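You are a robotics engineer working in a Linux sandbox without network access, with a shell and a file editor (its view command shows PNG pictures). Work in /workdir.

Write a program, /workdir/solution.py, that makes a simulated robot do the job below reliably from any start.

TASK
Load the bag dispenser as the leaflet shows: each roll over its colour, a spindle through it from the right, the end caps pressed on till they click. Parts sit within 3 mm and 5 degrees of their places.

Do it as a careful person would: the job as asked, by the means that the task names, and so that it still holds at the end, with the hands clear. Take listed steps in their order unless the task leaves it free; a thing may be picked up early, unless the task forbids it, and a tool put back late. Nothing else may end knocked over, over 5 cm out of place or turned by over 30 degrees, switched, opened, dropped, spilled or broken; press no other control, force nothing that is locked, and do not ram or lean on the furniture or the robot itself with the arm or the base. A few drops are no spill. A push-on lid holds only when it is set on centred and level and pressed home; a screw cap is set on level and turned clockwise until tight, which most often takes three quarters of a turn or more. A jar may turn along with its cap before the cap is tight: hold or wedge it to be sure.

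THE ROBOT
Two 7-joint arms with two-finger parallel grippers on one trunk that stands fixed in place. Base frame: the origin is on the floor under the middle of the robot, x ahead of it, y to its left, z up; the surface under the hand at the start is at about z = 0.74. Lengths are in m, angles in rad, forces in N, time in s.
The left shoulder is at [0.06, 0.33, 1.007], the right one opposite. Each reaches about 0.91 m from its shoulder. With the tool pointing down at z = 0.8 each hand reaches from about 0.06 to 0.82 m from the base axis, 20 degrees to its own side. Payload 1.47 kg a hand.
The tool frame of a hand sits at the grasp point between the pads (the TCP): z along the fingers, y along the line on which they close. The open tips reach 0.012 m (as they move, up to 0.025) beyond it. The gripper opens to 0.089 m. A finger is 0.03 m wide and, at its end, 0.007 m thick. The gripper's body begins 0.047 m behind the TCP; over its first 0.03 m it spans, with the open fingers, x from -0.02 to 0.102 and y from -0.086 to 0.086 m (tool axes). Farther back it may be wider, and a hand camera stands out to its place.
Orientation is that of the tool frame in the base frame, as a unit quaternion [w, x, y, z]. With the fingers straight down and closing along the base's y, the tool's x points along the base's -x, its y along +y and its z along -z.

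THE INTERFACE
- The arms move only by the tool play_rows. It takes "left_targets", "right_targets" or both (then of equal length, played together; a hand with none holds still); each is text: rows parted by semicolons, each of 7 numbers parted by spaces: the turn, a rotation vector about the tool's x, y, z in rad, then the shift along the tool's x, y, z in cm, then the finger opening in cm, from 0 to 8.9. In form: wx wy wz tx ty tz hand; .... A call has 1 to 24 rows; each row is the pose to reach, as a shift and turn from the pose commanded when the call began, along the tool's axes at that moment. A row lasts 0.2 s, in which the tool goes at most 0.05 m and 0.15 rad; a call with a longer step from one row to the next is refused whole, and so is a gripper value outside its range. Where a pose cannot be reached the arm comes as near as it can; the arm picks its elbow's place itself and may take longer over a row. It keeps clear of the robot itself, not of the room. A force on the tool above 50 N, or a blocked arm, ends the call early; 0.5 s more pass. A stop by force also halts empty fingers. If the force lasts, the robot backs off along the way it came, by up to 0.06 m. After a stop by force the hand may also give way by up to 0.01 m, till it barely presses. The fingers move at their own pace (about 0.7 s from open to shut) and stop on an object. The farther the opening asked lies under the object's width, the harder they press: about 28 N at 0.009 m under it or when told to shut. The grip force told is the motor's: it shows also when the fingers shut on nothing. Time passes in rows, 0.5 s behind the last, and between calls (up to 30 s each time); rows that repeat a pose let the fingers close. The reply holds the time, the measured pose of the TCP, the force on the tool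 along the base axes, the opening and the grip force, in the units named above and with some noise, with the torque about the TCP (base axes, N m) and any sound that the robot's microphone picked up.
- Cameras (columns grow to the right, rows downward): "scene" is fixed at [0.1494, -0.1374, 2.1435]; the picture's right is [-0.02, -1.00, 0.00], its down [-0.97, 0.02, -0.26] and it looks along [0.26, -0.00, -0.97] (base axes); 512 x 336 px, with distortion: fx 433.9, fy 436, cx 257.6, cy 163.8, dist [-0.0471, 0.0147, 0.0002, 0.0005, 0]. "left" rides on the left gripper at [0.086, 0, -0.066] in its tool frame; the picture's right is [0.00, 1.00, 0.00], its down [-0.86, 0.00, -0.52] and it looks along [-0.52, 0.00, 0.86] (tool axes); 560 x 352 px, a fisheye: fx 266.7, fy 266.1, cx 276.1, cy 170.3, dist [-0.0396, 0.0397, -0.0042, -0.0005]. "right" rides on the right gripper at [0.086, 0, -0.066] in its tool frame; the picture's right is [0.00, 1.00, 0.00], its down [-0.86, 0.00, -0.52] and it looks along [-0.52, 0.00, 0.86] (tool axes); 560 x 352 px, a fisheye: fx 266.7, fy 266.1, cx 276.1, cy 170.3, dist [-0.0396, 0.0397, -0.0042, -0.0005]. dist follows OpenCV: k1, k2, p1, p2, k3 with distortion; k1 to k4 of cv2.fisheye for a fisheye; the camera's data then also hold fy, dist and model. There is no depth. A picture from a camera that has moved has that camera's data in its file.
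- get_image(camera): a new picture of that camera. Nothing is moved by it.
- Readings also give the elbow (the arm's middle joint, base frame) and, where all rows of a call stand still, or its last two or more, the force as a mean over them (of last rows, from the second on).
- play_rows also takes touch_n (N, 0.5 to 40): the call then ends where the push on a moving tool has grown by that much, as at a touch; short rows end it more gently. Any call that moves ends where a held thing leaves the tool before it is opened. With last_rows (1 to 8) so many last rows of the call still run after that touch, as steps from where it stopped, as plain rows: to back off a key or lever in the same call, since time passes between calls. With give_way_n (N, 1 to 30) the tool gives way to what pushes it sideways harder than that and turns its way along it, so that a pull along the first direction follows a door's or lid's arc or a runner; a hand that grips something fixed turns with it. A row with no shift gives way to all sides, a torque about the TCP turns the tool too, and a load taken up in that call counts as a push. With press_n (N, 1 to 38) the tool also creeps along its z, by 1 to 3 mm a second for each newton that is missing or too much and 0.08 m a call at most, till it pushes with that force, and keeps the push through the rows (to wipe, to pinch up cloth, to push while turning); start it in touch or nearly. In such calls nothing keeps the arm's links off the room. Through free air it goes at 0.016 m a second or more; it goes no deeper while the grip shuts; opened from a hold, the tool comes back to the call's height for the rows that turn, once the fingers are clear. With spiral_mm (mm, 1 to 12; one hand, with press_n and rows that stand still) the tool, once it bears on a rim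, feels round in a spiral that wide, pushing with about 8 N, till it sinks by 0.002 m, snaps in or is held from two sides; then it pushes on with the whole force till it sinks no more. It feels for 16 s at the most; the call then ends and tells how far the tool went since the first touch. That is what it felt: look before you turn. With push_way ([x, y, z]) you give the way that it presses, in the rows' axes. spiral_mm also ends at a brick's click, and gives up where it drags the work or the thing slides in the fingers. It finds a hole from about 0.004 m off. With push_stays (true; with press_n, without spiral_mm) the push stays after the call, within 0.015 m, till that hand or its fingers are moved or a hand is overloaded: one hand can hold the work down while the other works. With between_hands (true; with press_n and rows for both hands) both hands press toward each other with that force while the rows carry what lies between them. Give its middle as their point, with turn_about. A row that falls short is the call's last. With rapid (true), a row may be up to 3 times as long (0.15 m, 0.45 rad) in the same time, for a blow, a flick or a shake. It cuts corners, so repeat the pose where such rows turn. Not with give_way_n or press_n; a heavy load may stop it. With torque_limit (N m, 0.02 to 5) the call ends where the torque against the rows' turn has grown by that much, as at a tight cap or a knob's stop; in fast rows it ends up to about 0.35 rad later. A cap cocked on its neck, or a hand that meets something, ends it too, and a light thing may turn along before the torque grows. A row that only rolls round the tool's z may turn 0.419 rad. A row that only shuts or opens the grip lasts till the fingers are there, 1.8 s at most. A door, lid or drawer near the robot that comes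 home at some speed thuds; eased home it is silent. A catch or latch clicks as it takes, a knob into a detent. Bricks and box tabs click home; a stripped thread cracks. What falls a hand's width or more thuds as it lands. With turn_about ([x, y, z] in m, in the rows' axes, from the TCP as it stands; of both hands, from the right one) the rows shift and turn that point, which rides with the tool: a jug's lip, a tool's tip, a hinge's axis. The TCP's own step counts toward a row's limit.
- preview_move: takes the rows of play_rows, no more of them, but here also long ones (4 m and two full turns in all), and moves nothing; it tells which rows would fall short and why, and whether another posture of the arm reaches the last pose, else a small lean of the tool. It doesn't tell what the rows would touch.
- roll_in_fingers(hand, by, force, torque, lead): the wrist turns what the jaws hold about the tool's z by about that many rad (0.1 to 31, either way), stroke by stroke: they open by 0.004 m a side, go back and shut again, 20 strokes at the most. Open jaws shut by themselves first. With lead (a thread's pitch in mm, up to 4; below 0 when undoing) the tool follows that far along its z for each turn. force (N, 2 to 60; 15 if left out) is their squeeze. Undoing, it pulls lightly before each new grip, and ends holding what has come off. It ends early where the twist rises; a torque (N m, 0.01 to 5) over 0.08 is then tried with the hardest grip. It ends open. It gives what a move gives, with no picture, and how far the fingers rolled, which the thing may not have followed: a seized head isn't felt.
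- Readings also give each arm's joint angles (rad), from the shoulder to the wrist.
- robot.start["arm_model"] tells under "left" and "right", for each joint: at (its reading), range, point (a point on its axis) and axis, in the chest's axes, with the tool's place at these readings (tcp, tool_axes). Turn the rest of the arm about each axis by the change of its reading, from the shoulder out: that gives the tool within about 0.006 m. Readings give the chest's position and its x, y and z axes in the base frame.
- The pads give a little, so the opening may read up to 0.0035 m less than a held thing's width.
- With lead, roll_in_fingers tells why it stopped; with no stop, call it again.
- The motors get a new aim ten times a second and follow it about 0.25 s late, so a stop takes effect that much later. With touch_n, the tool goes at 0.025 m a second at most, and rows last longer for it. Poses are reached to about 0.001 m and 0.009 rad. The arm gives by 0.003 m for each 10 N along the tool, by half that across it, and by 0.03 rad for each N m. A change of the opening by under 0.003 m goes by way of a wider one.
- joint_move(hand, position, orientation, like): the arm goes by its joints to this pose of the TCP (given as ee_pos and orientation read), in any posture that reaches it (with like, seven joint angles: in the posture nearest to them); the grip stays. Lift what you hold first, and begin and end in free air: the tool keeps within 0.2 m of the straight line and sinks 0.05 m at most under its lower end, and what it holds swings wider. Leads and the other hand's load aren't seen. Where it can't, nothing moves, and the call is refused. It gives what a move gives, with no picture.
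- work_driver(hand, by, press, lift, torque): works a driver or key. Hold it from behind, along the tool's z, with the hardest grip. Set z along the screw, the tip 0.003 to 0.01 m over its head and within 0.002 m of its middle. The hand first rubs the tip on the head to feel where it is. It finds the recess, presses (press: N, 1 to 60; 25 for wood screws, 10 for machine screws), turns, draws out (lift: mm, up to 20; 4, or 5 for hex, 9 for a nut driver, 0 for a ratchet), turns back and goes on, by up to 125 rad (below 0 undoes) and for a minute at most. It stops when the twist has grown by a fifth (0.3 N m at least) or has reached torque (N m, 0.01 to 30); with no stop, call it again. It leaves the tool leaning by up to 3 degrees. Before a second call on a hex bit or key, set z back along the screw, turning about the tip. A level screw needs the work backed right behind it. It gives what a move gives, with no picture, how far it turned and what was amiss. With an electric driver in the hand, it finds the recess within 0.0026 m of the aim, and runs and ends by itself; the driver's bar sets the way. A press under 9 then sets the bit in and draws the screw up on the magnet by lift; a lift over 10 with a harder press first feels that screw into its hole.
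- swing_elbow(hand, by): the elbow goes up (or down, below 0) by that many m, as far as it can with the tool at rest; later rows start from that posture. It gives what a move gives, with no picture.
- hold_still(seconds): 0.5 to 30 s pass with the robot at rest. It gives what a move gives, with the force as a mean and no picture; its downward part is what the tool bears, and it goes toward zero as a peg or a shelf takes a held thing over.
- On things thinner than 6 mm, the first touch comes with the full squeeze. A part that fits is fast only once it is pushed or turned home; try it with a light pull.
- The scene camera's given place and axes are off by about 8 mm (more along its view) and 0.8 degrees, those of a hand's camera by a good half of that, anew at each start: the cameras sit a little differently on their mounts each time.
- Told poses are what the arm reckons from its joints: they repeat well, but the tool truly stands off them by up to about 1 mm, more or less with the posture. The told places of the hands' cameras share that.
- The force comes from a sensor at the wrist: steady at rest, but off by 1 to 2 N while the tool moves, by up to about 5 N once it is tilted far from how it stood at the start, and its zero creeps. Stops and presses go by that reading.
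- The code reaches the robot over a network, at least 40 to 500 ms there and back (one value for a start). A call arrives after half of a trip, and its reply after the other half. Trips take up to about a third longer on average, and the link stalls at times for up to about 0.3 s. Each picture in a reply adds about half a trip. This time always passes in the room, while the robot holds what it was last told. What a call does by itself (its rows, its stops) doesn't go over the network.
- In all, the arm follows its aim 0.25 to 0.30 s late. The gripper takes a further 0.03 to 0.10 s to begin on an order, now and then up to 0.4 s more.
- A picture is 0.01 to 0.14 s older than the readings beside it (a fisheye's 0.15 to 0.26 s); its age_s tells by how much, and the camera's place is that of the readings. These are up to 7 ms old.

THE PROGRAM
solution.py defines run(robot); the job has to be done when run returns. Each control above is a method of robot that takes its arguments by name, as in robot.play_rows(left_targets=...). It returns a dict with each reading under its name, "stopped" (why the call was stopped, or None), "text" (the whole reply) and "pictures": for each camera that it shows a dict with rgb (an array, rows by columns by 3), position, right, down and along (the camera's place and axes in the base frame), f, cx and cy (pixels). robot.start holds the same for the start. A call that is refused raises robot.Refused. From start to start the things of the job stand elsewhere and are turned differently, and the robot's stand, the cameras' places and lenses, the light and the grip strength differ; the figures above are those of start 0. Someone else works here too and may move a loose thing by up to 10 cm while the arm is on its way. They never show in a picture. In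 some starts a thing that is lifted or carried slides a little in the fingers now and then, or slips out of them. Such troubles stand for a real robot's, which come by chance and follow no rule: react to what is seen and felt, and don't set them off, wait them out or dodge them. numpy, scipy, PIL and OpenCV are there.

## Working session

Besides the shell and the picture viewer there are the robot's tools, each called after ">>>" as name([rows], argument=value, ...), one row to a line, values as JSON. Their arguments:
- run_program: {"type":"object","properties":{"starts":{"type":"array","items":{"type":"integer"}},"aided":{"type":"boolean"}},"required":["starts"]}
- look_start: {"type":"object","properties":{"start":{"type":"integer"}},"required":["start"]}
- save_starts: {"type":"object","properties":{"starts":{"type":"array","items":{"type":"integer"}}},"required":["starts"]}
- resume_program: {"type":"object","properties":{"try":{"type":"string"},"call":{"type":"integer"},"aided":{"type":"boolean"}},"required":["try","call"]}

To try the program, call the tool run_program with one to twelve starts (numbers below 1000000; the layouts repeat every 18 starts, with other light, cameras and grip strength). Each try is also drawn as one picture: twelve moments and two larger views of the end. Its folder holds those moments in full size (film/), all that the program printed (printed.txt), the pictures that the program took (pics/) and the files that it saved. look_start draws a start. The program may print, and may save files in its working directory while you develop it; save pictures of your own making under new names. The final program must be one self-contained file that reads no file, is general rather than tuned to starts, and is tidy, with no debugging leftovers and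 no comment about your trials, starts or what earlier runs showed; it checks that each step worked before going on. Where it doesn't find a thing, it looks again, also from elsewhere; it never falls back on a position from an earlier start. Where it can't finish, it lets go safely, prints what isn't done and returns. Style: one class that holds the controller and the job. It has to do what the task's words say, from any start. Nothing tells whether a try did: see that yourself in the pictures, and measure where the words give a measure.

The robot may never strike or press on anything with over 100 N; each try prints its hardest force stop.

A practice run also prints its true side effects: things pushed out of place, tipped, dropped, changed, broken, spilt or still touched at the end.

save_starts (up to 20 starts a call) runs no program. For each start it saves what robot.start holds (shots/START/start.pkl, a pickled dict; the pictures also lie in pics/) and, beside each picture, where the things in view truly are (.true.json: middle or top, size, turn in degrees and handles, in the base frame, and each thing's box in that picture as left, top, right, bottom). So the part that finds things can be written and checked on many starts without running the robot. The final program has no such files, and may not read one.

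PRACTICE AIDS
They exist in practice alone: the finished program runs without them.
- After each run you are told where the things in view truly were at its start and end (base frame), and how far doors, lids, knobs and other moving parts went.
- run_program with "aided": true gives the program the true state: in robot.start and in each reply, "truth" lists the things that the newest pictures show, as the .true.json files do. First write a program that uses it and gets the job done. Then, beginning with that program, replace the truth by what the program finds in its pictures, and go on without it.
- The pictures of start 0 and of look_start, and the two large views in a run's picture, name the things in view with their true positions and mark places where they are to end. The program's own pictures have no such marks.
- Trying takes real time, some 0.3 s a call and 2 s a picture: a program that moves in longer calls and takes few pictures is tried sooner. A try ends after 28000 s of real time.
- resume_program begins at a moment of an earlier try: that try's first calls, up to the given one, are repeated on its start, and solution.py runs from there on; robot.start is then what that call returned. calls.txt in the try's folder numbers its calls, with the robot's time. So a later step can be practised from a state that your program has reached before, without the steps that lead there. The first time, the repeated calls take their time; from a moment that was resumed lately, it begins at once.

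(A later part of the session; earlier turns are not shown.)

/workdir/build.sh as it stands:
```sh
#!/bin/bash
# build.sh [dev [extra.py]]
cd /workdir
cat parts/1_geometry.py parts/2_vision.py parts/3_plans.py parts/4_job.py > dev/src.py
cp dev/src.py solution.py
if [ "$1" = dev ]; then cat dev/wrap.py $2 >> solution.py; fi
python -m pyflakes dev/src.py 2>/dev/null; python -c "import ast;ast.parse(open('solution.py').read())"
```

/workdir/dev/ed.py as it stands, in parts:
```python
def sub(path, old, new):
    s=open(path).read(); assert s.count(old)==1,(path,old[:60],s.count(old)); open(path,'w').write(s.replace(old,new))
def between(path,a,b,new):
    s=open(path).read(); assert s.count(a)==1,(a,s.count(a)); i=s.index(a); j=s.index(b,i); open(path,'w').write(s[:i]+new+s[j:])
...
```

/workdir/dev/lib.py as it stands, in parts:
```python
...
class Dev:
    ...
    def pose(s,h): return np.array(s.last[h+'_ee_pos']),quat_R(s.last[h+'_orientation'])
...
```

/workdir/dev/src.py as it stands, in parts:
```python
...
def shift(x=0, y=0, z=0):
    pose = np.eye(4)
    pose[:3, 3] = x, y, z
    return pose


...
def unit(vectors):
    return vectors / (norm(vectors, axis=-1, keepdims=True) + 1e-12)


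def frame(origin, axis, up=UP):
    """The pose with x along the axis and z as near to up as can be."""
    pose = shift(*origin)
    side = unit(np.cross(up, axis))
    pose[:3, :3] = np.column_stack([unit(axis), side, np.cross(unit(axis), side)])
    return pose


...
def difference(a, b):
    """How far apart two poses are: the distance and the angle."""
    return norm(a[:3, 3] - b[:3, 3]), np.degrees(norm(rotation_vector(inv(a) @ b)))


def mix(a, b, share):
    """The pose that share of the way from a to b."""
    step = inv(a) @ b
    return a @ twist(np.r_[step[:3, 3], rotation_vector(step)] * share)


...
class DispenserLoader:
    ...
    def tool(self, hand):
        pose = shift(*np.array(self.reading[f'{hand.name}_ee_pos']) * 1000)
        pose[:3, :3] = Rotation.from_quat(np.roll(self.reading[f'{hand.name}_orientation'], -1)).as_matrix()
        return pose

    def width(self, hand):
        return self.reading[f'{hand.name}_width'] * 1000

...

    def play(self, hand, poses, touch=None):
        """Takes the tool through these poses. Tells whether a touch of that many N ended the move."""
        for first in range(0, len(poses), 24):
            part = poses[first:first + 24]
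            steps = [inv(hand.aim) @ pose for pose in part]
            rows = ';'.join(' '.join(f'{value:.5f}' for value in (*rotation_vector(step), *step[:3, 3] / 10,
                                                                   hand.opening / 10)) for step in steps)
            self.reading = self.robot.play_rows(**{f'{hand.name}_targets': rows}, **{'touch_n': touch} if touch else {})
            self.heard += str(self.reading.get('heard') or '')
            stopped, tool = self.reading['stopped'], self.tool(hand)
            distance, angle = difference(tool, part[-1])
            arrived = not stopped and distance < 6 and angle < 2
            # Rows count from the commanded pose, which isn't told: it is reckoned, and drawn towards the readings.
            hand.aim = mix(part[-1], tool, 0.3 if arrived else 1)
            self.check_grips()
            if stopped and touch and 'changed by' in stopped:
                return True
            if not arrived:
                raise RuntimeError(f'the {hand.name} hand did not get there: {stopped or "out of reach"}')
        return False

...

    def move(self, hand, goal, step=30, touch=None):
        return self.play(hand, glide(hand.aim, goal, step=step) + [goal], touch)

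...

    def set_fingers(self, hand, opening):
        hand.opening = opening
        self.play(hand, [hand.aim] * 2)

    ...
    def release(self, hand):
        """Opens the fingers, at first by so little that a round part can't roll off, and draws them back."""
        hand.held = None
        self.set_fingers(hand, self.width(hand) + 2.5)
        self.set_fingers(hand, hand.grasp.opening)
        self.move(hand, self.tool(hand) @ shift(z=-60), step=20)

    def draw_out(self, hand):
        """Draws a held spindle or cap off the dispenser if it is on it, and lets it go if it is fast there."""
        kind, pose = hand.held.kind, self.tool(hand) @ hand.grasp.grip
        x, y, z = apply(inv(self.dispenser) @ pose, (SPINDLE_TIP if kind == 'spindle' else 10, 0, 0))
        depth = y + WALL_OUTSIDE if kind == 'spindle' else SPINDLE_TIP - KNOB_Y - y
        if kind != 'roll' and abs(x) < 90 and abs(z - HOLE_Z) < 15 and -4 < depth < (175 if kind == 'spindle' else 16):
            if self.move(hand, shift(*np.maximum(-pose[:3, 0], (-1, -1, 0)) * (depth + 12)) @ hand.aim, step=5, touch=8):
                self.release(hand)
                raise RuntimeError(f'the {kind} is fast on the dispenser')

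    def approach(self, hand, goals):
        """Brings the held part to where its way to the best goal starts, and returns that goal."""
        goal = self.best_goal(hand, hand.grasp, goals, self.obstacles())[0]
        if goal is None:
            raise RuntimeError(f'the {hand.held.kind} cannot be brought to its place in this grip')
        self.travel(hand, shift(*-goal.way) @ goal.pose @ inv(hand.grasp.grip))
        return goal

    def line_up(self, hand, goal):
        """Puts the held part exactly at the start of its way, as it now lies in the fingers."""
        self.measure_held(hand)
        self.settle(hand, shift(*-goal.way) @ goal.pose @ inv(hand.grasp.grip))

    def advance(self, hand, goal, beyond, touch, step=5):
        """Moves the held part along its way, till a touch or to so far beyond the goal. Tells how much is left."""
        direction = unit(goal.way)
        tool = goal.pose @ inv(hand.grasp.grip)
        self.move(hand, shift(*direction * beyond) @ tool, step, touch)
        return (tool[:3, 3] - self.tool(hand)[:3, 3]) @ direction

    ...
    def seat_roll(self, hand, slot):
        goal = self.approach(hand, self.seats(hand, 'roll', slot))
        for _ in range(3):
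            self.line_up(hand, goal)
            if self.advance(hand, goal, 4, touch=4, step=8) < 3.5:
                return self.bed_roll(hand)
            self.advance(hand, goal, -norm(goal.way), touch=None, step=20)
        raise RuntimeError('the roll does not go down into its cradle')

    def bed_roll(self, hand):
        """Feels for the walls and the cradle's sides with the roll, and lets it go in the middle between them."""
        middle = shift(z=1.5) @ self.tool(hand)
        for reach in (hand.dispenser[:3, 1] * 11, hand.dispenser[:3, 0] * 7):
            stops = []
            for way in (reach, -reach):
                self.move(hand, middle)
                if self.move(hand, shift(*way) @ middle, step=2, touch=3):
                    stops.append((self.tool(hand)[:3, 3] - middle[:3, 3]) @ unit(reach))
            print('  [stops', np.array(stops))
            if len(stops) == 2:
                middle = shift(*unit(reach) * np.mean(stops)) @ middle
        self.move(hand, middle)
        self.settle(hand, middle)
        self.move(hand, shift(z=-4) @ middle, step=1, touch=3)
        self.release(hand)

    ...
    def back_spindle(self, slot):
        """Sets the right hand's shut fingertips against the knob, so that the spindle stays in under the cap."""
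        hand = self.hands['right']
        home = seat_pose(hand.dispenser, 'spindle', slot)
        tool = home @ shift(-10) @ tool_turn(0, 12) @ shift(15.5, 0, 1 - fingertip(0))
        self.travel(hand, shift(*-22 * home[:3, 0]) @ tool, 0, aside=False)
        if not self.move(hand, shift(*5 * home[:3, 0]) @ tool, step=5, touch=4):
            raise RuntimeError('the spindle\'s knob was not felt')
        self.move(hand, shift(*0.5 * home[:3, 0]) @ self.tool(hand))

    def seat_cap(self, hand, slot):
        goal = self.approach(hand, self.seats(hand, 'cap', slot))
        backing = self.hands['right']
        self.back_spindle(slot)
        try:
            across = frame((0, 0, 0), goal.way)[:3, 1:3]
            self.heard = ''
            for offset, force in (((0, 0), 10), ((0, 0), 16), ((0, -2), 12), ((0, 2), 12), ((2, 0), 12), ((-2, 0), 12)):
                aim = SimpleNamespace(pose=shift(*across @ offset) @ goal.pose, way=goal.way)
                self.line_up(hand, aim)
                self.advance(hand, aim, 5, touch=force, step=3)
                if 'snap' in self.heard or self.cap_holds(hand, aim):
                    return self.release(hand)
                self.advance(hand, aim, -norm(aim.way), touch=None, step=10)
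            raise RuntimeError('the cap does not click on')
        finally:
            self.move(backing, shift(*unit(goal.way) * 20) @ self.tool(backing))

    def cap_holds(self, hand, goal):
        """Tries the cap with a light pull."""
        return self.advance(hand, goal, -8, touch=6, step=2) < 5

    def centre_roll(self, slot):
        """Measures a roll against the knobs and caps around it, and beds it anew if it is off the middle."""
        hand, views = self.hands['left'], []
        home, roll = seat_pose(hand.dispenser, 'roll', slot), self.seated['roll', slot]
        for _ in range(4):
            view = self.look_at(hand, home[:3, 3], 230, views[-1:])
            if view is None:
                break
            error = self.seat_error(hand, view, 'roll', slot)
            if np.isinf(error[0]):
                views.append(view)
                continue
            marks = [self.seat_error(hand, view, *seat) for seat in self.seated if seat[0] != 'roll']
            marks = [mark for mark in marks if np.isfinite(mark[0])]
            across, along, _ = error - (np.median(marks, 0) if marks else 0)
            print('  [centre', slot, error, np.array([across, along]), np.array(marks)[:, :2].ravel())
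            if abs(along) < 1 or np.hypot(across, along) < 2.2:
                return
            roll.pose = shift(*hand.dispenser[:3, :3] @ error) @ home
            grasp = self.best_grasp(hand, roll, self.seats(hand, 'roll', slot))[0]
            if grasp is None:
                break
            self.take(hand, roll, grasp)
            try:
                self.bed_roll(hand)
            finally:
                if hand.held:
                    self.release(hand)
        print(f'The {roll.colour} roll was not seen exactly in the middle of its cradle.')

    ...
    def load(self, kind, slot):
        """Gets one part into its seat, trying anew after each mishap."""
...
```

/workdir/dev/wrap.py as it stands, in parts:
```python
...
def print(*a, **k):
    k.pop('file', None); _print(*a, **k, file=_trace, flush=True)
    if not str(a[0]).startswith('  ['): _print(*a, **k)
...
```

```bash
cd /workdir && cat parts/3_plans.py; cat dev/ed.py; cat dev/wrap.py; cat dev/tr.py; cat dev/sm.py
```

```text
# ---------------------------------------------------------------- reach and grasps

def posture(hand, tool):
    """How far the arm stretches for this pose of the tool, and about where its last joint then stands."""
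    along = tool[:3, 2]
    out = tool[:3, 3] - 247 * along - hand.shoulder
    radial = unit(out - along * (out @ along))
    return norm(out - 76 * radial), hand.side * np.degrees(np.arctan2(radial @ tool[:3, 1], radial @ tool[:3, 0]))


def strain(hand, tool):
    """A cost that grows towards the limits of the arm and is infinite beyond them."""
    stretch, roll = posture(hand, tool)
    if not 200 < stretch < 638 or abs(roll) > 152 or tool[1, 3] * hand.side < -290:
        return np.inf
    return (max(0, stretch - 605) / 15) ** 2 + (max(0, abs(roll) - 125) / 15) ** 2


def tightness(gap):
    return np.inf if gap < 0.8 else max(0, 4 - gap) ** 2 / 3


def looking_pose(hand, target, heading, lean, distance, off_axis, swing):
    """The tool's pose at which its camera has the target so far away, and so far off the fingers' direction.
    The whole is swung about the target towards the shoulder, to spare the arm."""
    back = unit(np.cross(target - hand.shoulder, UP)) * np.radians(swing)
    tool = twist(np.r_[0, 0, 0, back]) @ tool_turn(heading, lean)
    sight = apply(turn('y', -off_axis), distance * UP)
    return shift(*target - apply(tool, CAMERA_IN_TOOL + sight)) @ tool


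def grasps(part, makeshift):
    """The ways to take a part, the cheapest first. Each has the tool's pose, and the grip: the part's pose in the tool.
    Makeshift ones, a cap by its ends or a spindle by its shaft, only serve to lay it somewhere else."""
    kind = KINDS[part.kind]
    if part.kind == 'roll':
        spins = [(0, frame(part.pose[:3, 3], part.pose[:3, 0]) @ turn('x', spin)) for spin in range(-40, 41, 10)]
    else:
        spins = [(abs(askew) / 8, part.pose @ turn('x', spin + askew))
                 for spin in range(0, 360, 45) for askew in (0, -8, 8, -16, 16)]
    holds = [(kind.width, 0, 0)]
    if makeshift:
        holds += {'roll': [], 'spindle': [(8, 0, x) for x in (55, 85, 115)], 'cap': [(20, 90, 0)]}[part.kind]
    found = []
    for (width, heading, x), flipped, lean in itertools.product(holds, (0, 1), range(-80, 81, 10)):
        way = shift(x) @ tool_turn(heading, lean) @ turn('z', 180 * flipped)
        cost = abs(lean - kind.lean) / 15 + 3 * (width != kind.width)
        if part.kind == 'spindle' and (flipped or lean < kind.lean):
            cost += 6
        grips = [(cost + 0.5 * i + 0.7 * j, way @ shift(-along if flipped else along, 0, depth - fingertip(width)))
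                 for i, along in enumerate(kind.shifts) for j, depth in enumerate(kind.depths)]
        grips = [(cost, inv(tool), tool) for cost, tool in grips]
        for askew, pose in spins:
            upward = (pose @ way)[2]
            if upward[2] < -0.57 and pose[2, 2] > -0.3:
                found += [SimpleNamespace(cost=cost + askew + 4 * abs(upward[1]), tool=pose @ tool, grip=grip,
                                          width=width, opening=width + kind.opening - kind.width)
                          for cost, grip, tool in grips]
    return sorted(found, key=lambda grasp: grasp.cost)


def sub(path, old, new):
    s=open(path).read(); assert s.count(old)==1,(path,old[:60],s.count(old)); open(path,'w').write(s.replace(old,new))
def between(path,a,b,new):
    s=open(path).read(); assert s.count(a)==1,(a,s.count(a)); i=s.index(a); j=s.index(b,i); open(path,'w').write(s[:i]+new+s[j:])
G='/workdir/parts/1_geometry.py'; V='/workdir/parts/2_vision.py'; P='/workdir/parts/3_plans.py'; Jb='/workdir/parts/4_job.py'; W='/workdir/dev/wrap.py'


# ================= development only
import pickle, time, traceback
np.set_printoptions(precision=1, suppress=True, linewidth=200)
_trace = open('trace.txt', 'w'); _print = print
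def print(*a, **k):
    k.pop('file', None); _print(*a, **k, file=_trace, flush=True)
    if not str(a[0]).startswith('  ['): _print(*a, **k)
class Logger:
    def __init__(s, robot):
        s.r = robot; s.start = robot.start; s.Refused = robot.Refused; s.log = [('start', {}, robot.start)]; s.truth = {}
    def __getattr__(s, name):
        def call(**k):
            try:
                r = getattr(s.r, name)(**k)
            except s.Refused as e:
                s.log.append((name, k, str(e))); raise
            s.log.append((name, k, dict(r)))
            if name == 'swing_elbow': print('  [%d] swing' % len(s.log), k['hand'], np.degrees(r[k['hand'] + '_joint angles']))
            if name == 'get_image': s.truth = r.get('truth') or []
            return r
        return call
def traced(cls, robot, names):
    def wrap(n, f):
        def g(self, *a, **k):
            show = [getattr(x, 'name', getattr(x, 'kind', x if isinstance(x, (str, int)) else '')) for x in a]
            t = time.process_time(); n0 = len(robot.log)
            try:
                r = f(self, *a, **k)
            except Exception as e:
                print(f'  [{n0}-{len(robot.log)}] {n} {show} !! {e}'); raise
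            out = ''
            if isinstance(r, (bool, float, np.floating, np.bool_)): out = r if isinstance(r, (bool, np.bool_)) else round(r, 2)
            elif isinstance(r, np.ndarray): out = r
            elif hasattr(r, 'quality'): out = f'{r.pose[:3,3]} axis {r.pose[:3,0]*100} q {r.quality:.2f}' + against(r, robot.truth)
            elif n == 'best_grasp' and r[0]: out = f'cost {r[1]:.1f} grip {r[0].grip[:3,3]} axis {r[0].grip[:3,0]*100} z {r[0].tool[:3,2]*100} y {r[0].tool[:3,1]*100}'
            elif n == 'calibrate': h = a[0]; out = f'{h.dispenser[:3,3]} {np.degrees(rotation_vector(h.dispenser))[2]:.2f} mount {h.mount[:3,3]} {np.degrees(rotation_vector(h.mount))}'
            elif n in ('measure_held', 'aim_spindle'): h = a[0]; out = f'grip {h.grasp.grip[:3,3]} axis {h.grasp.grip[:3,0]*179}' + against(make_part(h.held.kind, h.held.colour, self.tool(h) @ h.grasp.grip), robot.truth)
            print(f'  [{n0}-{len(robot.log)}] {n} {[s for s in show if s != ""]} {out} ({time.process_time()-t:.1f}s)')
            return r
        return g
    for n in names: setattr(cls, n, wrap(n, getattr(cls, n)))
def against(part, truth):
    name = {'roll': f'{part.colour} bag roll', 'cap': 'end cap', 'spindle': 'spindle'}[part.kind]
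    c = part.pose[:3, 3] + part.pose[:3, 0] * 84.5 * (part.kind == 'spindle')
    T = [t for t in truth if t['name'] == name and 'centre' in t]
    if not T: return ''
    t = min(T, key=lambda t: norm(np.array(t['centre']) * 1000 - c)); a = part.pose[:3, 0]
    yaw = np.degrees(np.arctan2(a[1], a[0])) - t.get('yaw', 0)
    yaw = (yaw % 360 - 180) if part.kind == 'cap' else (yaw % 180 - 90)
    return f' | err {c - np.array(t["centre"]) * 1000} yaw {yaw:.1f} tilt {t.get("tilt")}'
TRACED = ['calibrate', 'inspect', 'best_grasp', 'take', 'measure_held', 'aim_spindle', 'advance', 'seat_error', 'load', 'set_down', 'centre_roll', 'back_spindle', 'check', 'bed_roll']
def job(robot): DispenserLoader(robot).run()
def run(robot):
    robot = Logger(robot)
    traced(DispenserLoader, robot, TRACED)
    try:
        job(robot)
    except Exception:
        print(traceback.format_exc())
    finally:
        pickle.dump(robot.log, open('log.pkl', 'wb'))
        print('calls', len(robot.log), 'pictures', sum(l[0] == 'get_image' for l in robot.log), 'cpu', round(time.process_time()))
# tr.py RUN a b hand name
from rp import *
R=Replay(sys.argv[1]); h=sys.argv[4]; name=sys.argv[5] if len(sys.argv)>5 else None
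T=np.eye(4)
for i in range(int(sys.argv[2]),int(sys.argv[3])):
    n,k,r=R.log[i]
    if isinstance(r,str): print(i,n,r); continue
    T=tool_of(r,h) if h+'_ee_pos' in r else T
    tr=[t for t in r.get('truth',[]) if name and name in t['name'] and 'centre' in t]
    tr=sorted(tr,key=lambda t:norm(np.array(t['centre'])*1000-T[:3,3]))[:1]
    tr=[(np.round(np.array(t['centre'])*1000).astype(int).tolist(),t.get('tilt'),t.get('yaw')) for t in tr]
    if n=='get_image': print(i,'img',k['camera'],*tr); continue
    if n=='play_rows' and h+'_targets' not in k: print(i,'other hand'); continue
    print(i,n[:5],np.round(T[:3,3],1),np.round(T[:3,2]*100).astype(int),'F',np.array(r[h+'_ft_force']),round(r[h+'_width']*1000,1),k.get('touch_n',''),(r['stopped'] or '')[30:62],r.get('heard') or '',*tr,np.degrees(r[h+'_joint angles']).round().astype(int) if len(sys.argv)>6 else '')
# sm.py RUN [pattern]: compact summary
import sys,glob,re,os,pickle,numpy as np
for d in sorted(glob.glob(f'/workdir/runs/{sys.argv[1]}*')):
    f=d+'/trace.txt' if os.path.exists(d+'/trace.txt') else d+'/printed.txt'
    T=open(f).read().splitlines(); print('==',d.split('/')[-1])
    if len(sys.argv)>2:
        for l in T:
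            if re.search(sys.argv[2],l): print(l[:190])
        continue
    n=lambda p:sum(bool(re.search(p,l)) for l in T)
    out=[]; cur=[]
    for l in T:
        m=re.match(r"  \[(\d+)-(\d+)\] (\w+) (\[.*?\]) ?(.*) \(",l)
        if not l.startswith('  ['): print('   ',l[:200])
        if m:
            a,b,name,arg,res=m.groups()
            if name=='inspect' and not res.strip(): cur.append('?')
            if name=='aim_spindle': cur.append('A')
            if name=='advance' and 'right' in arg and '-24' not in arg and not (175<float(res)<179): cur.append(str(round(float(res))))
            if name in('bed_roll','set_down','unwind2'): cur.append(name[:3])
            if name=='check' and res.strip()!='True': cur.append('UNSEEN')
            if name=='load': out.append(f"{arg[2:5]}@{a}:"+' '.join(cur)); cur=[]
    print('   ',' | '.join(out+[' '.join(cur)]),' swings',n('swing'))
```

```bash
cd /workdir/dev && python tr.py ../runs/014_start32 236 258 left "end cap"; python tr.py ../runs/014_start35 296 312 left "end cap"; cat rp.py | head -40
```

```text
236 play_ [487.5   8.5 772.3] [  -2    0 -100] F [ 0.8 -0.2  0.4] 26.0    ([493, 18, 753], 90, 27.0) 
237 play_ [483.8   1.4 839.8] [   1    0 -100] F [ 0.4 -0.5  0.3] 26.0    ([477, -7, 820], 90, -36.0) 
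238 play_ [483.3   0.5 815.8] [   0    0 -100] F [ 0.6 -0.2  0.2] 26.0    ([483, -10, 796], 90, 12.0) 
239 other hand
240 other hand
241 other hand
242 img left ([484, -10, 797], 90, 12.0)
243 play_ [481.4   0.1 817.1] [   0    0 -100] F [0.3 0.  0.3] 26.0    ([482, -10, 798], 90, 13.0) 
244 play_ [481.5 -19.3 815.5] [   0    0 -100] F [-0.1  0.8 -0.1] 26.0 10  the force on the tool changed b  ([482, -30, 796], 90, 8.0) 
245 play_ [481.6 -17.8 817.5] [   0   -1 -100] F [0.  0.1 0. ] 26.0 6   ([482, -28, 798], 89, 34.0) 
246 play_ [481.3  -0.2 817.1] [   0   -1 -100] F [ 0.5 -0.2 -0.2] 26.0    ([482, -11, 798], 89, 33.0) 
247 img left ([482, -11, 798], 89, 33.0)
248 play_ [481.4  -0.3 817.1] [   0   -1 -100] F [ 0.3 -0.4  0.2] 26.0    ([482, -11, 798], 89, 33.0) 
249 play_ [482.5 -24.2 815.7] [   0    0 -100] F [-0.5  8.6  0.8] 26.0 16   ([483, -35, 796], 90, 5.0) 
250 other hand
251 play_ [482.1  -6.3 817.1] [   0   -1 -100] F [ 0.2 -0.4  0. ] 26.0 8   ([482, -17, 798], 89, 34.0) 
252 play_ [ 377.2  509.7 1000.2] [   0    0 -100] F [0.6 0.2 0.2] 26.0    ([385, 503, 981], 90, 48.0) 
253 swing [ 377.2  509.9 1000.2] [   0    0 -100] F [ 0.6 -0.1  0. ] 26.0    ([385, 503, 981], 90, 49.0) 
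254 other hand
255 img right ([385, 503, 981], 90, 49.0)
256 other hand
257 play_ [407.9  95.9 821.8] [   0   -1 -100] F [ 0.3 -0.3  0. ] 26.0    ([408, 85, 803], 89, 33.0) 
296 play_ [395.9 -23.8 773.6] [ 10 -15 -98] F [ 0.  -0.1 -0.3] 40.3 5   ([404, -31, 753], 90, 127.0) 
297 play_ [395.9 -23.8 773.6] [ 10 -15 -98] F [-0.2 -0.2 -0.2] 25.9    ([403, -32, 753], 90, 46.0) 
298 play_ [639.6  49.1 817.4] [  0 -17 -99] F [-0.1 -0.1 -0.8] 25.9    ([640, 39, 796], 90, -28.0) 
299 other hand
300 other hand
301 other hand
302 img left ([640, 39, 796], 90, -28.0)
303 play_ [638.4  46.4 820.1] [  1 -16 -99] F [-0.3 -0.5 -0.7] 25.9    ([639, 36, 799], 89, -56.0) 
304 play_ [638.5  46.6 819.9] [  0 -16 -99] F [-0.3 -0.6 -0.6] 25.9    ([639, 37, 798], 89, -43.0) 
305 play_ [638.8  23.2 819.4] [  0 -16 -99] F [-3.5  8.5  1.5] 25.9 10  snap ([639, 13, 798], 89, -39.0) 
306 other hand
307 play_ [638.2  24.3 819.6] [  0 -16 -99] F [ 0.3 -0.6 -0.3] 25.9 8 the force on the tool changed by pop ([638, 15, 798], 90, -8.0) 
308 play_ [638.6  23.9 819.5] [  0 -16 -99] F [-0.2 -0.7 -0.4] 28.5    ([638, 14, 753], 90, 83.0) 
309 play_ [638.6  24.  819.5] [  0 -16 -99] F [-0.2 -0.6 -0.3] 40.3    ([638, 14, 753], 90, 83.0) 
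310 play_ [638.4  34.4 878.5] [  0 -16 -99] F [ 0.  -0.4 -0.4] 40.3    ([561, 14, 797], 90, 0.0) 
311 other hand
# replay tools
import sys,pickle,time,glob
sys.path.insert(0,'/workdir/dev')
from src import *
import src
np.set_printoptions(precision=2,suppress=True,linewidth=200)
class End(BaseException): pass
class Replay:
    class Refused(Exception): pass
    def __init__(s,run):
        s.path=glob.glob(f'/workdir/runs/{run}*')[0]; s.log=pickle.load(open(s.path+'/log.pkl','rb')); s.start=s.log[0][2]; s.i=1; s.stop=10**9
    def __getattr__(s,name):
        def call(**k):
            if s.i>=min(s.stop,len(s.log)): raise End
            n,kk,r=s.log[s.i]
            if n!=name or set(kk)!=set(k): print('DIVERGED at',s.i,n,name); raise End
            s.i+=1
            if isinstance(r,str): raise s.Refused(r)
            return r
        return call
def tool_of(r,h):
    T=shift(*np.array(r[h+'_ee_pos'])*1000); T[:3,:3]=Rotation.from_quat(np.roll(r[h+'_orientation'],-1)).as_matrix(); return T
def setup(run):
    """job after the survey, from the log's own first pictures"""
    R=Replay(run); J=DispenserLoader(R); J.R=R
    J.travel=lambda *a,**k: None
    pics=[i for i,l in enumerate(R.log) if l[0]=='get_image']
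    def look(hand):
        i=pics.pop(0); assert R.log[i][1]['camera']==hand.name; return view_at(J,i)
    J.look=look; J.survey(); del J.look; del J.travel
    return J
def reading_at(J,i): return next(l[2] for l in J.R.log[i::-1] if l[0]!='get_image' and not isinstance(l[2],str))
def view_at(J,i):
    n,k,r=J.R.log[i]; assert n=='get_image',(i,n); h=k['camera']; rd=reading_at(J,i)
    v=make_view(r['pictures'][h],J.hands[h].mount,tool_of(rd,h),rd[h+'_width']*1000); v.truth=r.get('truth',[]); v.tool=tool_of(rd,h); v.i=i; v.hand=h; v.width=rd[h+'_width']*1000
    return v
def pics(J,a=0,b=10**9): return [i for i,l in enumerate(J.R.log) if l[0]=='get_image' and a<=i<b]
def draw(view,things=(),solids=(),sc=1.5,occ=[],text=''):
    im=cv2.resize(np.clip(view.rgb[...,::-1]*150,0,255).astype(np.uint8),None,fx=sc,fy=sc,interpolation=cv2.INTER_CUBIC)
    def dot(p,c):
```

```bash
cd /workdir/dev && cat > caps.py <<'EOF'
# all cap presses of given runs
from rp import *
import glob,pickle
for d in sorted(glob.glob('/workdir/runs/01[234]*')):
    try: log=pickle.load(open(d+'/log.pkl','rb'))
    except Exception as e: continue
    out=[]
    for i,(n,k,r) in enumerate(log):
        if n=='play_rows' and not isinstance(r,str) and 'left_targets' in k and k.get('touch_n') in (10,16,12,6):
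            out.append(f"{i}:t{k['touch_n']} y{r['left_ee_pos'][1]*1000:.1f} F{r['left_ft_force'][1]:.1f}/{r['right_ft_force'][1]:.1f} {'S' if r['stopped'] else '-'} {'snap' if 'snap' in str(r.get('heard')) else r.get('heard') or ''}")
    print(d[-11:],' | '.join(out))
EOF
python caps.py
```

```text
012_start21 
013_start25 231:t10 y-24.7 F0.5/-0.4 S snap | 260:t10 y-23.5 F7.6/-2.6 - snap | 287:t10 y-25.1 F4.5/-2.6 - snap
013_start26 244:t10 y-24.3 F3.1/-3.1 - snap | 271:t10 y-28.2 F8.3/-3.3 - snap | 300:t10 y-27.6 F7.6/-3.6 - snap
013_start27 248:t10 y-24.0 F7.5/-3.5 - snap | 276:t10 y-28.2 F1.8/-1.4 S snap | 305:t10 y-27.9 F1.6/-1.2 S snap
013_start28 247:t10 y-22.9 F6.0/-2.8 - snap | 275:t10 y-26.7 F6.9/-2.7 - snap | 304:t10 y-24.7 F1.1/-1.2 S snap
013_start29 243:t10 y-23.0 F6.0/-2.0 - snap | 271:t10 y-27.1 F8.1/-2.2 - snap | 321:t10 y-24.1 F1.8/-0.4 S snap
014_start30 239:t10 y-77.3 F1.7/-1.6 S snap | 267:t10 y-72.8 F2.6/-3.2 -  | 268:t6 y-62.1 F0.0/-2.9 -  | 272:t16 y-73.6 F4.1/-3.8 - snap | 297:t10 y-73.0 F6.0/-4.3 - snap
014_start31 238:t10 y-67.5 F5.7/-2.4 - snap | 266:t10 y-71.6 F4.3/-2.9 - snap | 294:t10 y-75.7 F5.0/-1.9 - snap
014_start32 244:t10 y-19.3 F0.8/-0.9 S  | 245:t6 y-17.8 F0.1/-0.2 -  | 249:t16 y-24.2 F8.6/-7.9 -  | 285:t10 y-24.1 F6.0/-3.0 - snap | 314:t10 y-23.7 F7.0/-3.6 - snap | 367:t10 y-23.8 F1.5/-1.6 S snap
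014_start33 232:t10 y24.5 F1.3/-1.5 S snap | 280:t10 y24.0 F5.3/-2.5 - snap | 309:t10 y27.2 F6.4/-2.9 - snap
014_start34 237:t10 y-27.3 F1.6/-1.0 S snap | 265:t10 y-27.5 F6.2/-3.4 - snap | 293:t10 y-18.7 F6.0/-2.6 - snap
014_start35 242:t10 y24.5 F5.7/-3.5 - snap | 270:t10 y26.8 F0.7/-1.4 S snap | 305:t10 y23.2 F8.5/-2.7 - snap | 341:t10 y25.5 F4.6/-2.5 - snap
014_start36 235:t10 y-74.9 F7.8/-3.2 - snap | 262:t10 y-71.3 F4.6/-3.3 - snap | 296:t10 y-64.3 F0.8/-0.9 S snap
```

```bash
cd /workdir/dev && python tr.py 014_start35 236 250 left "end cap"; python tr.py 014_start35 236 250 right "spindle"; python tr.py 014_start32 238 252 right "spindle"; python - <<'EOF'
import pickle
log=pickle.load(open('/workdir/runs/014_start32/log.pkl','rb'))
print(log[249][1]); print(log[249][2]['text'][:1500])
for i in (0,249,300):
    print([t for t in log[i][2].get('truth',[]) if 'dispenser' in t['name']])
EOF
```

```text
236 other hand
237 other hand
238 other hand
239 img left ([484, 38, 797], 90, 138.0)
240 play_ [481.3  50.4 813.7] [  0 -18 -98] F [ 0.1  0.  -0.5] 26.6    ([482, 39, 797], 90, 139.0) 
241 play_ [481.3  50.3 814.9] [  0 -17 -99] F [ 0.2 -0.6 -0.6] 26.6    ([482, 39, 798], 90, -158.0) 
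242 play_ [482.4  24.5 814.3] [  0 -16 -99] F [-0.9  5.7  1. ] 26.3 10  snap ([483, 14, 797], 90, -170.0) 
243 play_ [482.1  21.1 814.3] [  0 -17 -99] F [0.8 2.  0.5] 28.5    ([482, 14, 797], 90, 179.0) 
244 play_ [482.4  21.  814. ] [  0 -17 -99] F [ 1.1  2.9 -0.1] 39.2    ([482, 14, 797], 90, 179.0) 
245 play_ [482.1  30.7 873.2] [  0 -17 -99] F [ 0.3 -0.6 -0.5] 39.6    ([482, 14, 797], 90, 179.0) 
246 other hand
247 other hand
248 play_ [452.   52.8 880.6] [ 26 -51 -82] F [ 0.1 -0.6 -0.7] 88.8    ([482, 14, 797], 90, 179.0) 
249 img left ([482, 14, 797], 90, 179.0)
236 play_ [ 480.3 -214.6  815.8] [  0  21 -98] F [-0.9  0.   0.3] 0.0    ([444, -315, 752], 0, -91.0) 
237 play_ [ 481.2 -194.6  815.4] [  0  21 -98] F [-0.7 -1.   0.3] 0.0 4  the force on the tool changed b  ([482, -80, 797], 90, 180.0) 
238 play_ [ 481.2 -194.6  815.4] [  0  21 -98] F [-0.8 -0.9  0.3] 0.0    ([482, -80, 797], 90, -180.0) 
239 img left ([482, -80, 797], 90, -180.0)
240 other hand
241 other hand
242 other hand
243 other hand
244 other hand
245 other hand
246 play_ [ 481.9 -213.8  815.6] [  0  21 -98] F [-0.9 -0.3  0.2] 0.0    ([444, -315, 752], 0, -91.0) 
247 play_ [ 379.5 -509.4 1001. ] [   0    0 -100] F [-0.8  0.  -0.1] 0.0    ([444, -315, 752], 0, -91.0) 
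248 other hand
249 img left ([444, -315, 752], 0, -91.0)
238 other hand
239 play_ [ 481.  -265.6  816. ] [  0  21 -98] F [ 0.  -0.5  0. ] 0.0    ([499, -339, 752], 0, -51.0) 
240 play_ [ 481.4 -245.   815.6] [  0  21 -98] F [-0.2 -1.4  0.2] 0.0 4  the force on the tool changed b  ([499, -339, 752], 0, -51.0) 
241 play_ [ 481.3 -245.   815.6] [  0  21 -98] F [-0.1 -1.2  0.1] 0.0    ([499, -339, 752], 0, -51.0) 
242 img left ([499, -339, 752], 0, -51.0)
243 other hand
244 other hand
245 other hand
246 other hand
247 img left ([499, -339, 752], 0, -51.0)
248 other hand
249 other hand
250 play_ [ 482.  -276.5  815.9] [  1  19 -98] F [-0.2 -0.2 -0.1] 0.0    ([499, -339, 752], 0, -51.0) 
251 other hand
{'left_targets': '-0.00000 0.00011 -0.00013 -0.29953 0.00082 0.00345 0.00000;-0.00000 0.00022 -0.00026 -0.59907 0.00165 0.00690 0.00000;-0.00000 0.00034 -0.00039 -0.89860 0.00247 0.01035 0.00000;-0.00000 0.00045 -0.00052 -1.19813 0.00329 0.01380 0.00000;-0.00000 0.00056 -0.00064 -1.49767 0.00412 0.01725 0.00000;-0.00000 0.00067 -0.00077 -1.79720 0.00494 0.02070 0.00000;-0.00000 0.00079 -0.00090 -2.09673 0.00576 0.02415 0.00000;-0.00000 0.00090 -0.00103 -2.39626 0.00659 0.02760 0.00000;-0.00000 0.00101 -0.00116 -2.69580 0.00741 0.03105 0.00000;-0.00000 0.00112 -0.00129 -2.99533 0.00823 0.03450 0.00000;-0.00000 0.00112 -0.00129 -2.99533 0.00823 0.03450 0.00000', 'touch_n': 16}
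time_s: 504.6
left_ee_pos: [0.4825, -0.0242, 0.8157]
left_orientation: [-0.002, 0.706, 0.708, 0.001]
left_ft_force: [-0.5, 8.6, 0.8]
left_wrist_torque: [0.14, 0.05, -0.02]
left_width: 0.026
left_gripper_force: 27.7
left_joint angles: [1.319, 0.579, -0.702, 1.866, 0.476, 0.874, 1.955]
left_elbow: [0.1411, 0.151, 1.2299]
right_ee_pos: [0.4823, -0.2529, 0.8156]
right_orientation: [0.071, -0.701, 0.706, 0.069]
right_ft_force: [-0.2, -7.9, 0.6]
right_wrist_torque: [-0.1, -0.01, -0.03]
right_width: 0.0
right_gripper_force: 22.4
right_joint angles: [1.119, 0.222, -1.007, 2.381, 0.614, 0.709, 1.22]
right_elbow: [0.1399, -0.2671, 1.2871]
left joints allow a turn about the tool's z of: [5.934, -1.396]
chest position: [-0.0003, -0.0002, 1.0068]
chest axes: [[1.0, 0.0, 0.0], [0.0, 1.0, 0.0], [0.0, 0.0, 1.0]]
[{'name': 'dispenser leaflet', 'centre': [0.812, -0.193, 0.873], 'size': [0.42, 0.193, 0.265], 'yaw': -95.0, 'tilt': 0, 'foot_top_z': [0.74, 1.005]}]
[{'name': 'dispenser leaflet', 'centre': [0.812, -0.193, 0.873], 'size': [0.42, 0.193, 0.265], 'yaw': -95.0, 'tilt': 0, 'foot_top_z': [0.74, 1.005]}]
[{'name': 'dispenser leaflet', 'centre': [0.812, -0.193, 0.873], 'size': [0.42, 0.193, 0.265], 'yaw': -95.0, 'tilt': 0, 'foot_top_z': [0.74, 1.005]}]
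```

```bash
cd /workdir/dev && cat > e20.py <<'EOF'
from ed import *
sub(Jb, """            arrived = not stopped and distance < 6 and angle < 2
            # Rows count from the commanded pose, which isn't told: it is reckoned, and drawn towards the readings.
            hand.aim = mix(part[-1], tool, 0.3 if arrived else 1)
""", """            # The arm gives by about 1 mm for each N, so a lighter push than the touch may leave it short.
            arrived = not stopped and max(distance / 6, angle / 2) < 1 + touch / 4
            # Rows count from the commanded pose, which isn't told: it is reckoned, and drawn towards the readings.
            hand.aim = mix(part[-1], tool, 1 if not arrived else 0 if touch else 0.3)
""")
sub(Jb, "def play(self, hand, poses, touch=None):", "def play(self, hand, poses, touch=0):")
sub(Jb, "def move(self, hand, goal, step=30, touch=None):", "def move(self, hand, goal, step=30, touch=0):")
s=open(Jb).read().replace(", touch=None, step=", ", step=").replace(", touch=None)", ")"); open(Jb,'w').write(s)
sub(Jb, "def advance(self, hand, goal, beyond, touch, step=5):", "def advance(self, hand, goal, beyond, touch=0, step=5):")
sub(Jb, """    def set_fingers(self, hand, opening):
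""", """    def ease_off(self, hand):
        \"\"\"Takes away the push that is left where the arm has given.\"\"\"
        if difference(self.tool(hand), hand.aim)[0] > 2:
            self.move(hand, self.tool(hand))

    def set_fingers(self, hand, opening):
""")
sub(Jb, """        hand.held = None
        self.set_fingers(hand, self.width(hand) + 2.5)
""", """        hand.held = None
        self.ease_off(hand)
        self.set_fingers(hand, self.width(hand) + 2.5)
""")
between(Jb, "            if self.move(hand, shift(*np.maximum(-pose", "    def approach(", """            out = shift(*np.maximum(-pose[:3, 0], (-1, -1, 0)) * (depth + 16)) @ self.tool(hand)
            self.move(hand, out, step=5, touch=20)
            if difference(self.tool(hand), out)[0] > 12:
                self.release(hand)
                raise RuntimeError(f'the {kind} is fast on the dispenser')

""")
sub(Jb, """        for reach in (hand.dispenser[:3, 1] * 11, hand.dispenser[:3, 0] * 7):
            stops = []
            for way in (reach, -reach):
                self.move(hand, middle)
                if self.move(hand, shift(*way) @ middle, step=2, touch=3):
                    stops.append((self.tool(hand)[:3, 3] - middle[:3, 3]) @ unit(reach))
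            print('  [stops', np.array(stops))
            if len(stops) == 2:
                middle = shift(*unit(reach) * np.mean(stops)) @ middle
""", """        for direction in (hand.dispenser[:3, 1], hand.dispenser[:3, 0]):
            stops = []
            for reach in (14, -14):
                self.move(hand, middle)
                if self.move(hand, shift(*direction * reach) @ middle, step=2, touch=3):
                    stops.append((self.tool(hand)[:3, 3] - middle[:3, 3]) @ direction)
            print('  [stops', np.array(stops))
            if len(stops) == 2:
                middle = shift(*direction * np.mean(stops)) @ middle
""")
sub(Jb, """        \"\"\"Sets the right hand's shut fingertips against the knob, so that the spindle stays in under the cap.\"\"\"
""", """        \"\"\"Presses the knob against its wall with the right hand's shut fingertips, so that the spindle stays in.\"\"\"
""")
sub(Jb, """        self.move(hand, shift(*0.5 * home[:3, 0]) @ self.tool(hand))
""", """        self.move(hand, shift(*13 * home[:3, 0]) @ self.tool(hand), step=3, touch=25)
""")
sub(Jb, "if not self.move(hand, shift(*5 * home[:3, 0]) @ tool, step=5, touch=4):", "if not self.move(hand, shift(*9 * home[:3, 0]) @ tool, step=5, touch=4):")
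between(Jb, "        self.back_spindle(slot)\n        try:", "    def centre_roll(", """        try:
            self.back_spindle(slot)
            across = frame((0, 0, 0), goal.way)[:3, 1:3]
            for offset in ((0, 0), (0, -1.5), (0, 1.5), (1.5, 0), (-1.5, 0), (0, -3), (0, 3)):
                aim = SimpleNamespace(pose=shift(*across @ offset) @ goal.pose, way=goal.way)
                self.line_up(hand, aim)
                if self.press_cap(hand, aim):
                    return self.release(hand)
                self.advance(hand, aim, -norm(aim.way), step=10)
            raise RuntimeError('the cap does not click on')
        finally:
            self.move(backing, shift(*unit(goal.way) * 20) @ self.tool(backing))

    def press_cap(self, hand, goal):
        \"\"\"Presses the cap on. Tells whether it clicked, or else is home and stands a light pull.\"\"\"
        self.heard, direction = '', unit(goal.way)
        short = self.advance(hand, goal, 8, touch=10, step=3)
        if 'snap' not in self.heard and short < 9:
            start = self.tool(hand)
            self.move(hand, shift(*direction * (short + 15)) @ start, step=3, touch=16)
            short -= (self.tool(hand) - start)[:3, 3] @ direction
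        self.ease_off(hand)
        if 'snap' in self.heard:
            return True
        return short < 3 and self.move(hand, shift(*-direction * 7) @ self.tool(hand), step=1, touch=3) \\
            and 'pop' not in self.heard

""")
sub(Jb, """            print('  [centre', slot, error, np.array([across, along]), np.array(marks)[:, :2].ravel())
            if abs(along) < 1 or np.hypot(across, along) < 2.2:
""", """            print('  [centre', slot, error, np.array([across, along]))
            if np.hypot(across, along) < 2.2:
""")
sub(W, "'check', 'bed_roll']", "'check', 'bed_roll', 'press_cap']")
EOF
python e20.py && cd .. && ./build.sh dev && grep -n "touch=None" parts/*; cd dev; python sm.py 01[34] "centre|stops"
```

```text
== 013_start25
  [stops [ 4.  -3.6]
  [stops [ 2.4 -3.7]
  [stops [ 4.9 -2.9]
  [stops [ 3.5 -3.4]
  [stops [ 4.1 -3.6]
  [stops [ 2.9 -3.2]
  [centre -78 [-1.   0.2 -0. ] [-1.2  0.3] [ 0.2 -1.2  0.5 -0.5  0.1  0.2  0.1  0.5]
  [301-303] centre_roll [-78]  (1.1s)
  [centre 0 [ 0.   0.3 -0.1] [-0.3  0.8] [ 0.2 -1.6  0.9 -1.1 -0.3 -1.   0.3 -0.   0.4  0.4 -0.   0.3]
  [303-305] centre_roll [0]  (1.1s)
  [centre 78 [-0.2 -0.1  0. ] [ 0.  -0.2] [-0.2 -1.2 -0.3 -0.8 -0.1  0.1  0.2  0.4 -0.4  0.3]
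  [305-307] centre_roll [78]  (1.1s)
== 013_start26
  [stops [ 4.1 -3.9]
  [stops [ 2.  -3.9]
  [stops [ 4.3 -3.4]
  [stops [ 1.4 -4. ]
  [stops [ 5.  -2.7]
  [stops [ 2.8 -3.6]
  [centre -78 [-1.  -0.1  0. ] [-1.2  0.4] [-0.2 -1.4  0.6 -1.4 -0.2  0.2  0.7  0.4]
  [315-317] centre_roll [-78]  (1.1s)
  [centre 0 [-0.3 -0.4 -0. ] [-0.6  0.6] [-0.5 -1.7  0.5 -1.7  0.5 -1.5 -0.1 -0.4  0.2  0.5  0.7  0.4]
  [317-319] centre_roll [0]  (1.1s)
  [centre 78 [-0.8 -0.2  0. ] [-0.8  0.3] [-0.8 -0.8 -0.3 -1.4  0.2 -1.2 -0.1 -0.1  0.2  3.5  0.1  0.1]
  [319-321] centre_roll [78]  (1.1s)
== 013_start27
  [stops [ 4.  -3.4]
  [stops [ 2.1 -3.4]
  [stops [ 5.2 -2.7]
  [stops [ 2.  -4.8]
  [stops [ 4.6 -3.3]
  [stops [ 2.7 -3.7]
  [centre -78 [-0.1  1.5 -0. ] [-0.3  1.1] [-0.   0.2  1.1 -0.1  0.9  0.2 -0.1  0.9  0.3  0.5  0.2  0.6]
  [319-321] centre_roll [-78]  (1.1s)
  [centre 0 [ 0.3  0.3 -0.1] [-0.2  0.5] [ 0.4 -1.4  0.6 -1.1 -0.1  0.6  0.6 -0.   0.2 -0.2]
  [321-323] centre_roll [0]  (1.0s)
  [centre 78 [0.8 0.3 0. ] [0.3 0.1] [ 0.9 -0.9 -0.6  0.4  0.5  0.5  0.4  0.1]
  [323-325] centre_roll [78]  (1.0s)
== 013_start28
  [stops [ 3.7 -3.9]
  [stops [ 2.3 -3. ]
  [stops [ 4.7 -2.8]
  [stops [ 2.8 -4. ]
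  [stops [ 5.2 -2.8]
  [stops [ 2.2 -4. ]
  [centre -78 [-0.8  0.2  0. ] [-0.3  0.1] [-0.5 -0.6 -0.8  0.  -0.5  0.1 -0.6  1.3 -0.6  2.2]
  [319-321] centre_roll [-78]  (1.0s)
  [centre 0 [0.3 0.3 0. ] [0.7 1.1] [-0.8 -1.8 -0.6 -1.8 -0.2 -1.6 -0.3  0.4 -0.5  0.3 -0.  -0. ]
  [321-323] centre_roll [0]  (1.1s)
  [centre 78 [ 1.1 -0.6  0.1] [ 0.8 -0.5] [ 0.4 -4.4 -0.1 -0.   0.1 -0.1  0.6 -0.1]
  [323-325] centre_roll [78]  (1.0s)
== 013_start29
  [stops [ 4.7 -3. ]
  [stops [ 1.9 -4.5]
  [stops [ 4.2 -3.5]
  [stops [ 2.8 -3.1]
  [stops [ 4.8 -3.1]
  [stops [ 2.  -4.9]
  [centre -78 [1.3 0.7 0.1] [0.7 1. ] [ 0.7 -0.5  1.1 -0.5  1.4 -0.4  0.6  0.9  0.4  0.7  0.2 -0.1]
  [335-337] centre_roll [-78]  (1.1s)
  [centre 0 [-0.3 -0.5 -0. ] [-0.5  0.2] [-0.6 -1.7 -0.2 -1.5  0.5 -1.4  0.2  0.2  0.1  0.2  0.5 -0. ]
  [337-341] centre_roll [0]  (1.4s)
  [centre 78 [-1.  -0.3  0.1] [-0.8  0.6] [-1.2 -1.6 -0.6 -2.   0.4 -2.2 -0.4 -0.  -0.1  0.  -0.1 -0.2]
  [341-343] centre_roll [78]  (1.1s)
== 014_start30
  [stops [ 2.9 -4.2]
  [stops [ 3.9 -2.8]
  [stops [ 3.5 -4.2]
  [stops [ 3.  -3.1]
  [stops [ 5.5 -2.2]
  [stops [ 3. -4.]
  [centre -78 [-2.6  1.1  0. ] [-2.6  1.6] [ 0.1 -1.2 -0.1 -0.7  0.9 -0.5  0.1  0.6 -0.3  0.9]
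  [stops [ 3.1 -4.9]
  [stops [-1.2]
  [centre -78 [-1.   0.7  0. ] [-1.1  0.3] [-0.4 -0.7  0.3  0.1  2.1 -0.2 -0.1  0.9 -0.1  1.   0.9  0.8]
  [311-334] centre_roll [-78]  (2.2s)
  [centre 0 [ 1.1  0.9 -0. ] [1.7 1.4] [-1.2 -1.7 -0.6 -1.1  0.7 -1.3 -0.6  0.  -0.6  0.9  1.   0.8]
  [334-336] centre_roll [0]  (0.9s)
  [centre 78 [2.8 0.2 0.1] [3.3 1. ] [-1.1 -2.7 -0.4 -1.8  1.4 -1.5 -0.7 -0.1 -0.6  0.3  1.1  0.1]
  [stops [ 4.4 -3.6]
  [stops [0.8]
  [centre 78 [4.1 0.1 0.2] [3.8 0.1] [ 1.7 -1.6 -0.2  0.2  0.3  0. ]
  [336-358] centre_roll [78]  (3.7s)
== 014_start31
  [stops [ 4.1 -3.5]
  [stops [ 3.6 -3.2]
  [stops [ 4.5 -3.6]
  [stops [ 3.2 -3.2]
  [stops [ 3.5 -4.6]
  [stops [ 2.1 -3.9]
  [centre -78 [0.1 0.3 0. ] [-0.6  0.6] [ 1.  -1.1  0.5 -1.   0.5  0.4  1.   0.5]
  [308-310] centre_roll [-78]  (1.0s)
  [centre 0 [ 0.4 -0.7 -0.1] [0.3 0.9] [ 0.1 -2.3  0.5 -1.9  0.6 -1.6  0.1 -0.2  0.  -0.6]
  [310-312] centre_roll [0]  (1.0s)
  [centre 78 [ 2.  -0.3  0. ] [1.6 0.1] [ 0.8 -1.7  1.  -0.9 -0.   0.3  0.3  0.4  0.4 -0.4]
  [312-314] centre_roll [78]  (0.9s)
== 014_start32
  [stops [ 3.7 -3.9]
  [stops [ 2.1 -4.5]
  [stops [ 5.2 -2.5]
  [stops [ 2.1 -4.3]
  [stops [ 4.7 -3.1]
  [stops [ 2.2 -3.5]
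  [centre -78 [0.6 0.3 0. ] [-0.   0.7] [ 0.4 -0.7  0.5 -0.4  1.  -0.5  0.8  1.   0.1  0.4  0.7 -0.4]
  [381-383] centre_roll [-78]  (1.0s)
  [centre 0 [-1.7 -0.7 -0.1] [-2.8 -0.8] [ 1.3  0.4  1.   0.1  1.1 -0.5]
  [383-387] centre_roll [0]  (1.2s)
  [centre 78 [0.5 0.3 0. ] [0.5 0.7] [-0.6 -1.   0.3 -1.3 -0.2  0.5  1.   0.2]
  [387-389] centre_roll [78]  (1.0s)
== 014_start33
  [stops [ 4.3 -3.1]
  [stops [ 4.3 -3.8]
  [stops [ 5.1 -2.8]
  [stops [ 2.6 -3.8]
  [stops [ 5.3 -2.5]
  [stops [ 1.2 -5.1]
  [centre -78 [0.5 0.9 0. ] [0.  0.6] [ 0.8 -0.6  0.5 -0.   0.4  0.1  0.4  0.4 -0.2  1.3 -0.1  0.9]
  [323-325] centre_roll [-78]  (1.0s)
  [centre 0 [-1.7 -0.2 -0. ] [-2.  -0.3] [ 0.2 -1.1  0.4 -0.5  0.3  0.1 -0.5  0.2  0.   0.1]
  [325-327] centre_roll [0]  (0.9s)
  [centre 78 [0.4 1.3 0.1] [0.3 0.7] [ 0.7 -0.9  0.1  0.3 -0.5  0.8  0.   0.8]
  [327-329] centre_roll [78]  (0.8s)
== 014_start34
  [stops [ 4.1 -3.7]
  [stops [ 2.3 -3.4]
  [stops [ 4.5 -3.3]
  [stops [ 2.2 -4. ]
  [stops [ 4.8 -3. ]
  [stops [ 2.4 -3.7]
  [centre -78 [-1.1 -0.3  0. ] [-0.8  0. ] [-0.8 -2.  -0.  -1.  -0.3  0.4 -0.4  0.5]
  [307-309] centre_roll [-78]  (0.9s)
  [centre 0 [-0.6 -0.  -0.1] [-0.1  0.8] [-0.9 -2.  -0.5 -1.5 -0.5 -1.4 -0.2 -0.2 -0.7  0.4 -0.4  0.3]
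  [309-311] centre_roll [0]  (0.9s)
  [centre 78 [-0.5 -0.2  0. ] [0.4 0.4] [-1.4 -1.  -1.  -0.9 -0.8 -1.3 -0.7 -0.1 -0.7  0.1 -1.   0.7]
  [311-313] centre_roll [78]  (0.9s)
== 014_start35
  [stops [ 3.9 -4.1]
  [stops [ 3.  -3.3]
  [stops [ 6.3 -1. ]
  [stops [ 2.8 -4. ]
  [stops [ 6.4 -1.3]
  [stops [ 1.  -5.1]
  [centre -78 [-1.6  0.   0. ] [-0.9  0.6] [-1.1 -1.3 -0.1 -1.3 -1.   0.2 -0.3  0.1]
  [355-357] centre_roll [-78]  (0.9s)
  [centre 0 [-1.2  0.8 -0.1] [-1.1  1.1] [-1.5 -1.  -0.2 -1.3  0.1 -1.  -0.6  0.4 -0.1  0.4 -0.1  0.9]
  [357-359] centre_roll [0]  (0.9s)
  [centre 78 [-0.3  0.   0.1] [-0.5  1. ] [-0.6 -1.2  0.  -2.1  0.5 -1.7  0.1 -0.5  0.6 -0.6  0.3  0.1]
  [359-361] centre_roll [78]  (0.9s)
== 014_start36
  [stops [ 4.7 -3.3]
  [stops [ 2.5 -3.8]
  [stops [ 5.3 -2.1]
  [stops [ 2.1 -4.5]
  [stops [ 4.9 -2.9]
  [stops [ 1.5 -4.6]
  [centre -78 [-0.6 -0.5 -0. ] [-0.5  1.1] [-0.8 -1.9  0.6 -1.3  0.5 -2.3 -0.7 -0.3]
  [310-312] centre_roll [-78]  (1.0s)
  [centre 0 [-0.3 -1.1 -0. ] [-0.2  0.2] [-0.4 -1.9  0.5 -1.4  0.1 -2.5 -1.3 -1.  -0.3 -0.6  1.  -1.1]
  [312-314] centre_roll [0]  (1.1s)
  [centre 78 [-0.2 -0.9  0. ] [-0.2  0.8] [ 0.  -1.8 -0.  -2.4 -1.8 -1.7  0.  -0.5  0.3 -1.6]
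  [314-316] centre_roll [78]  (1.0s)
```

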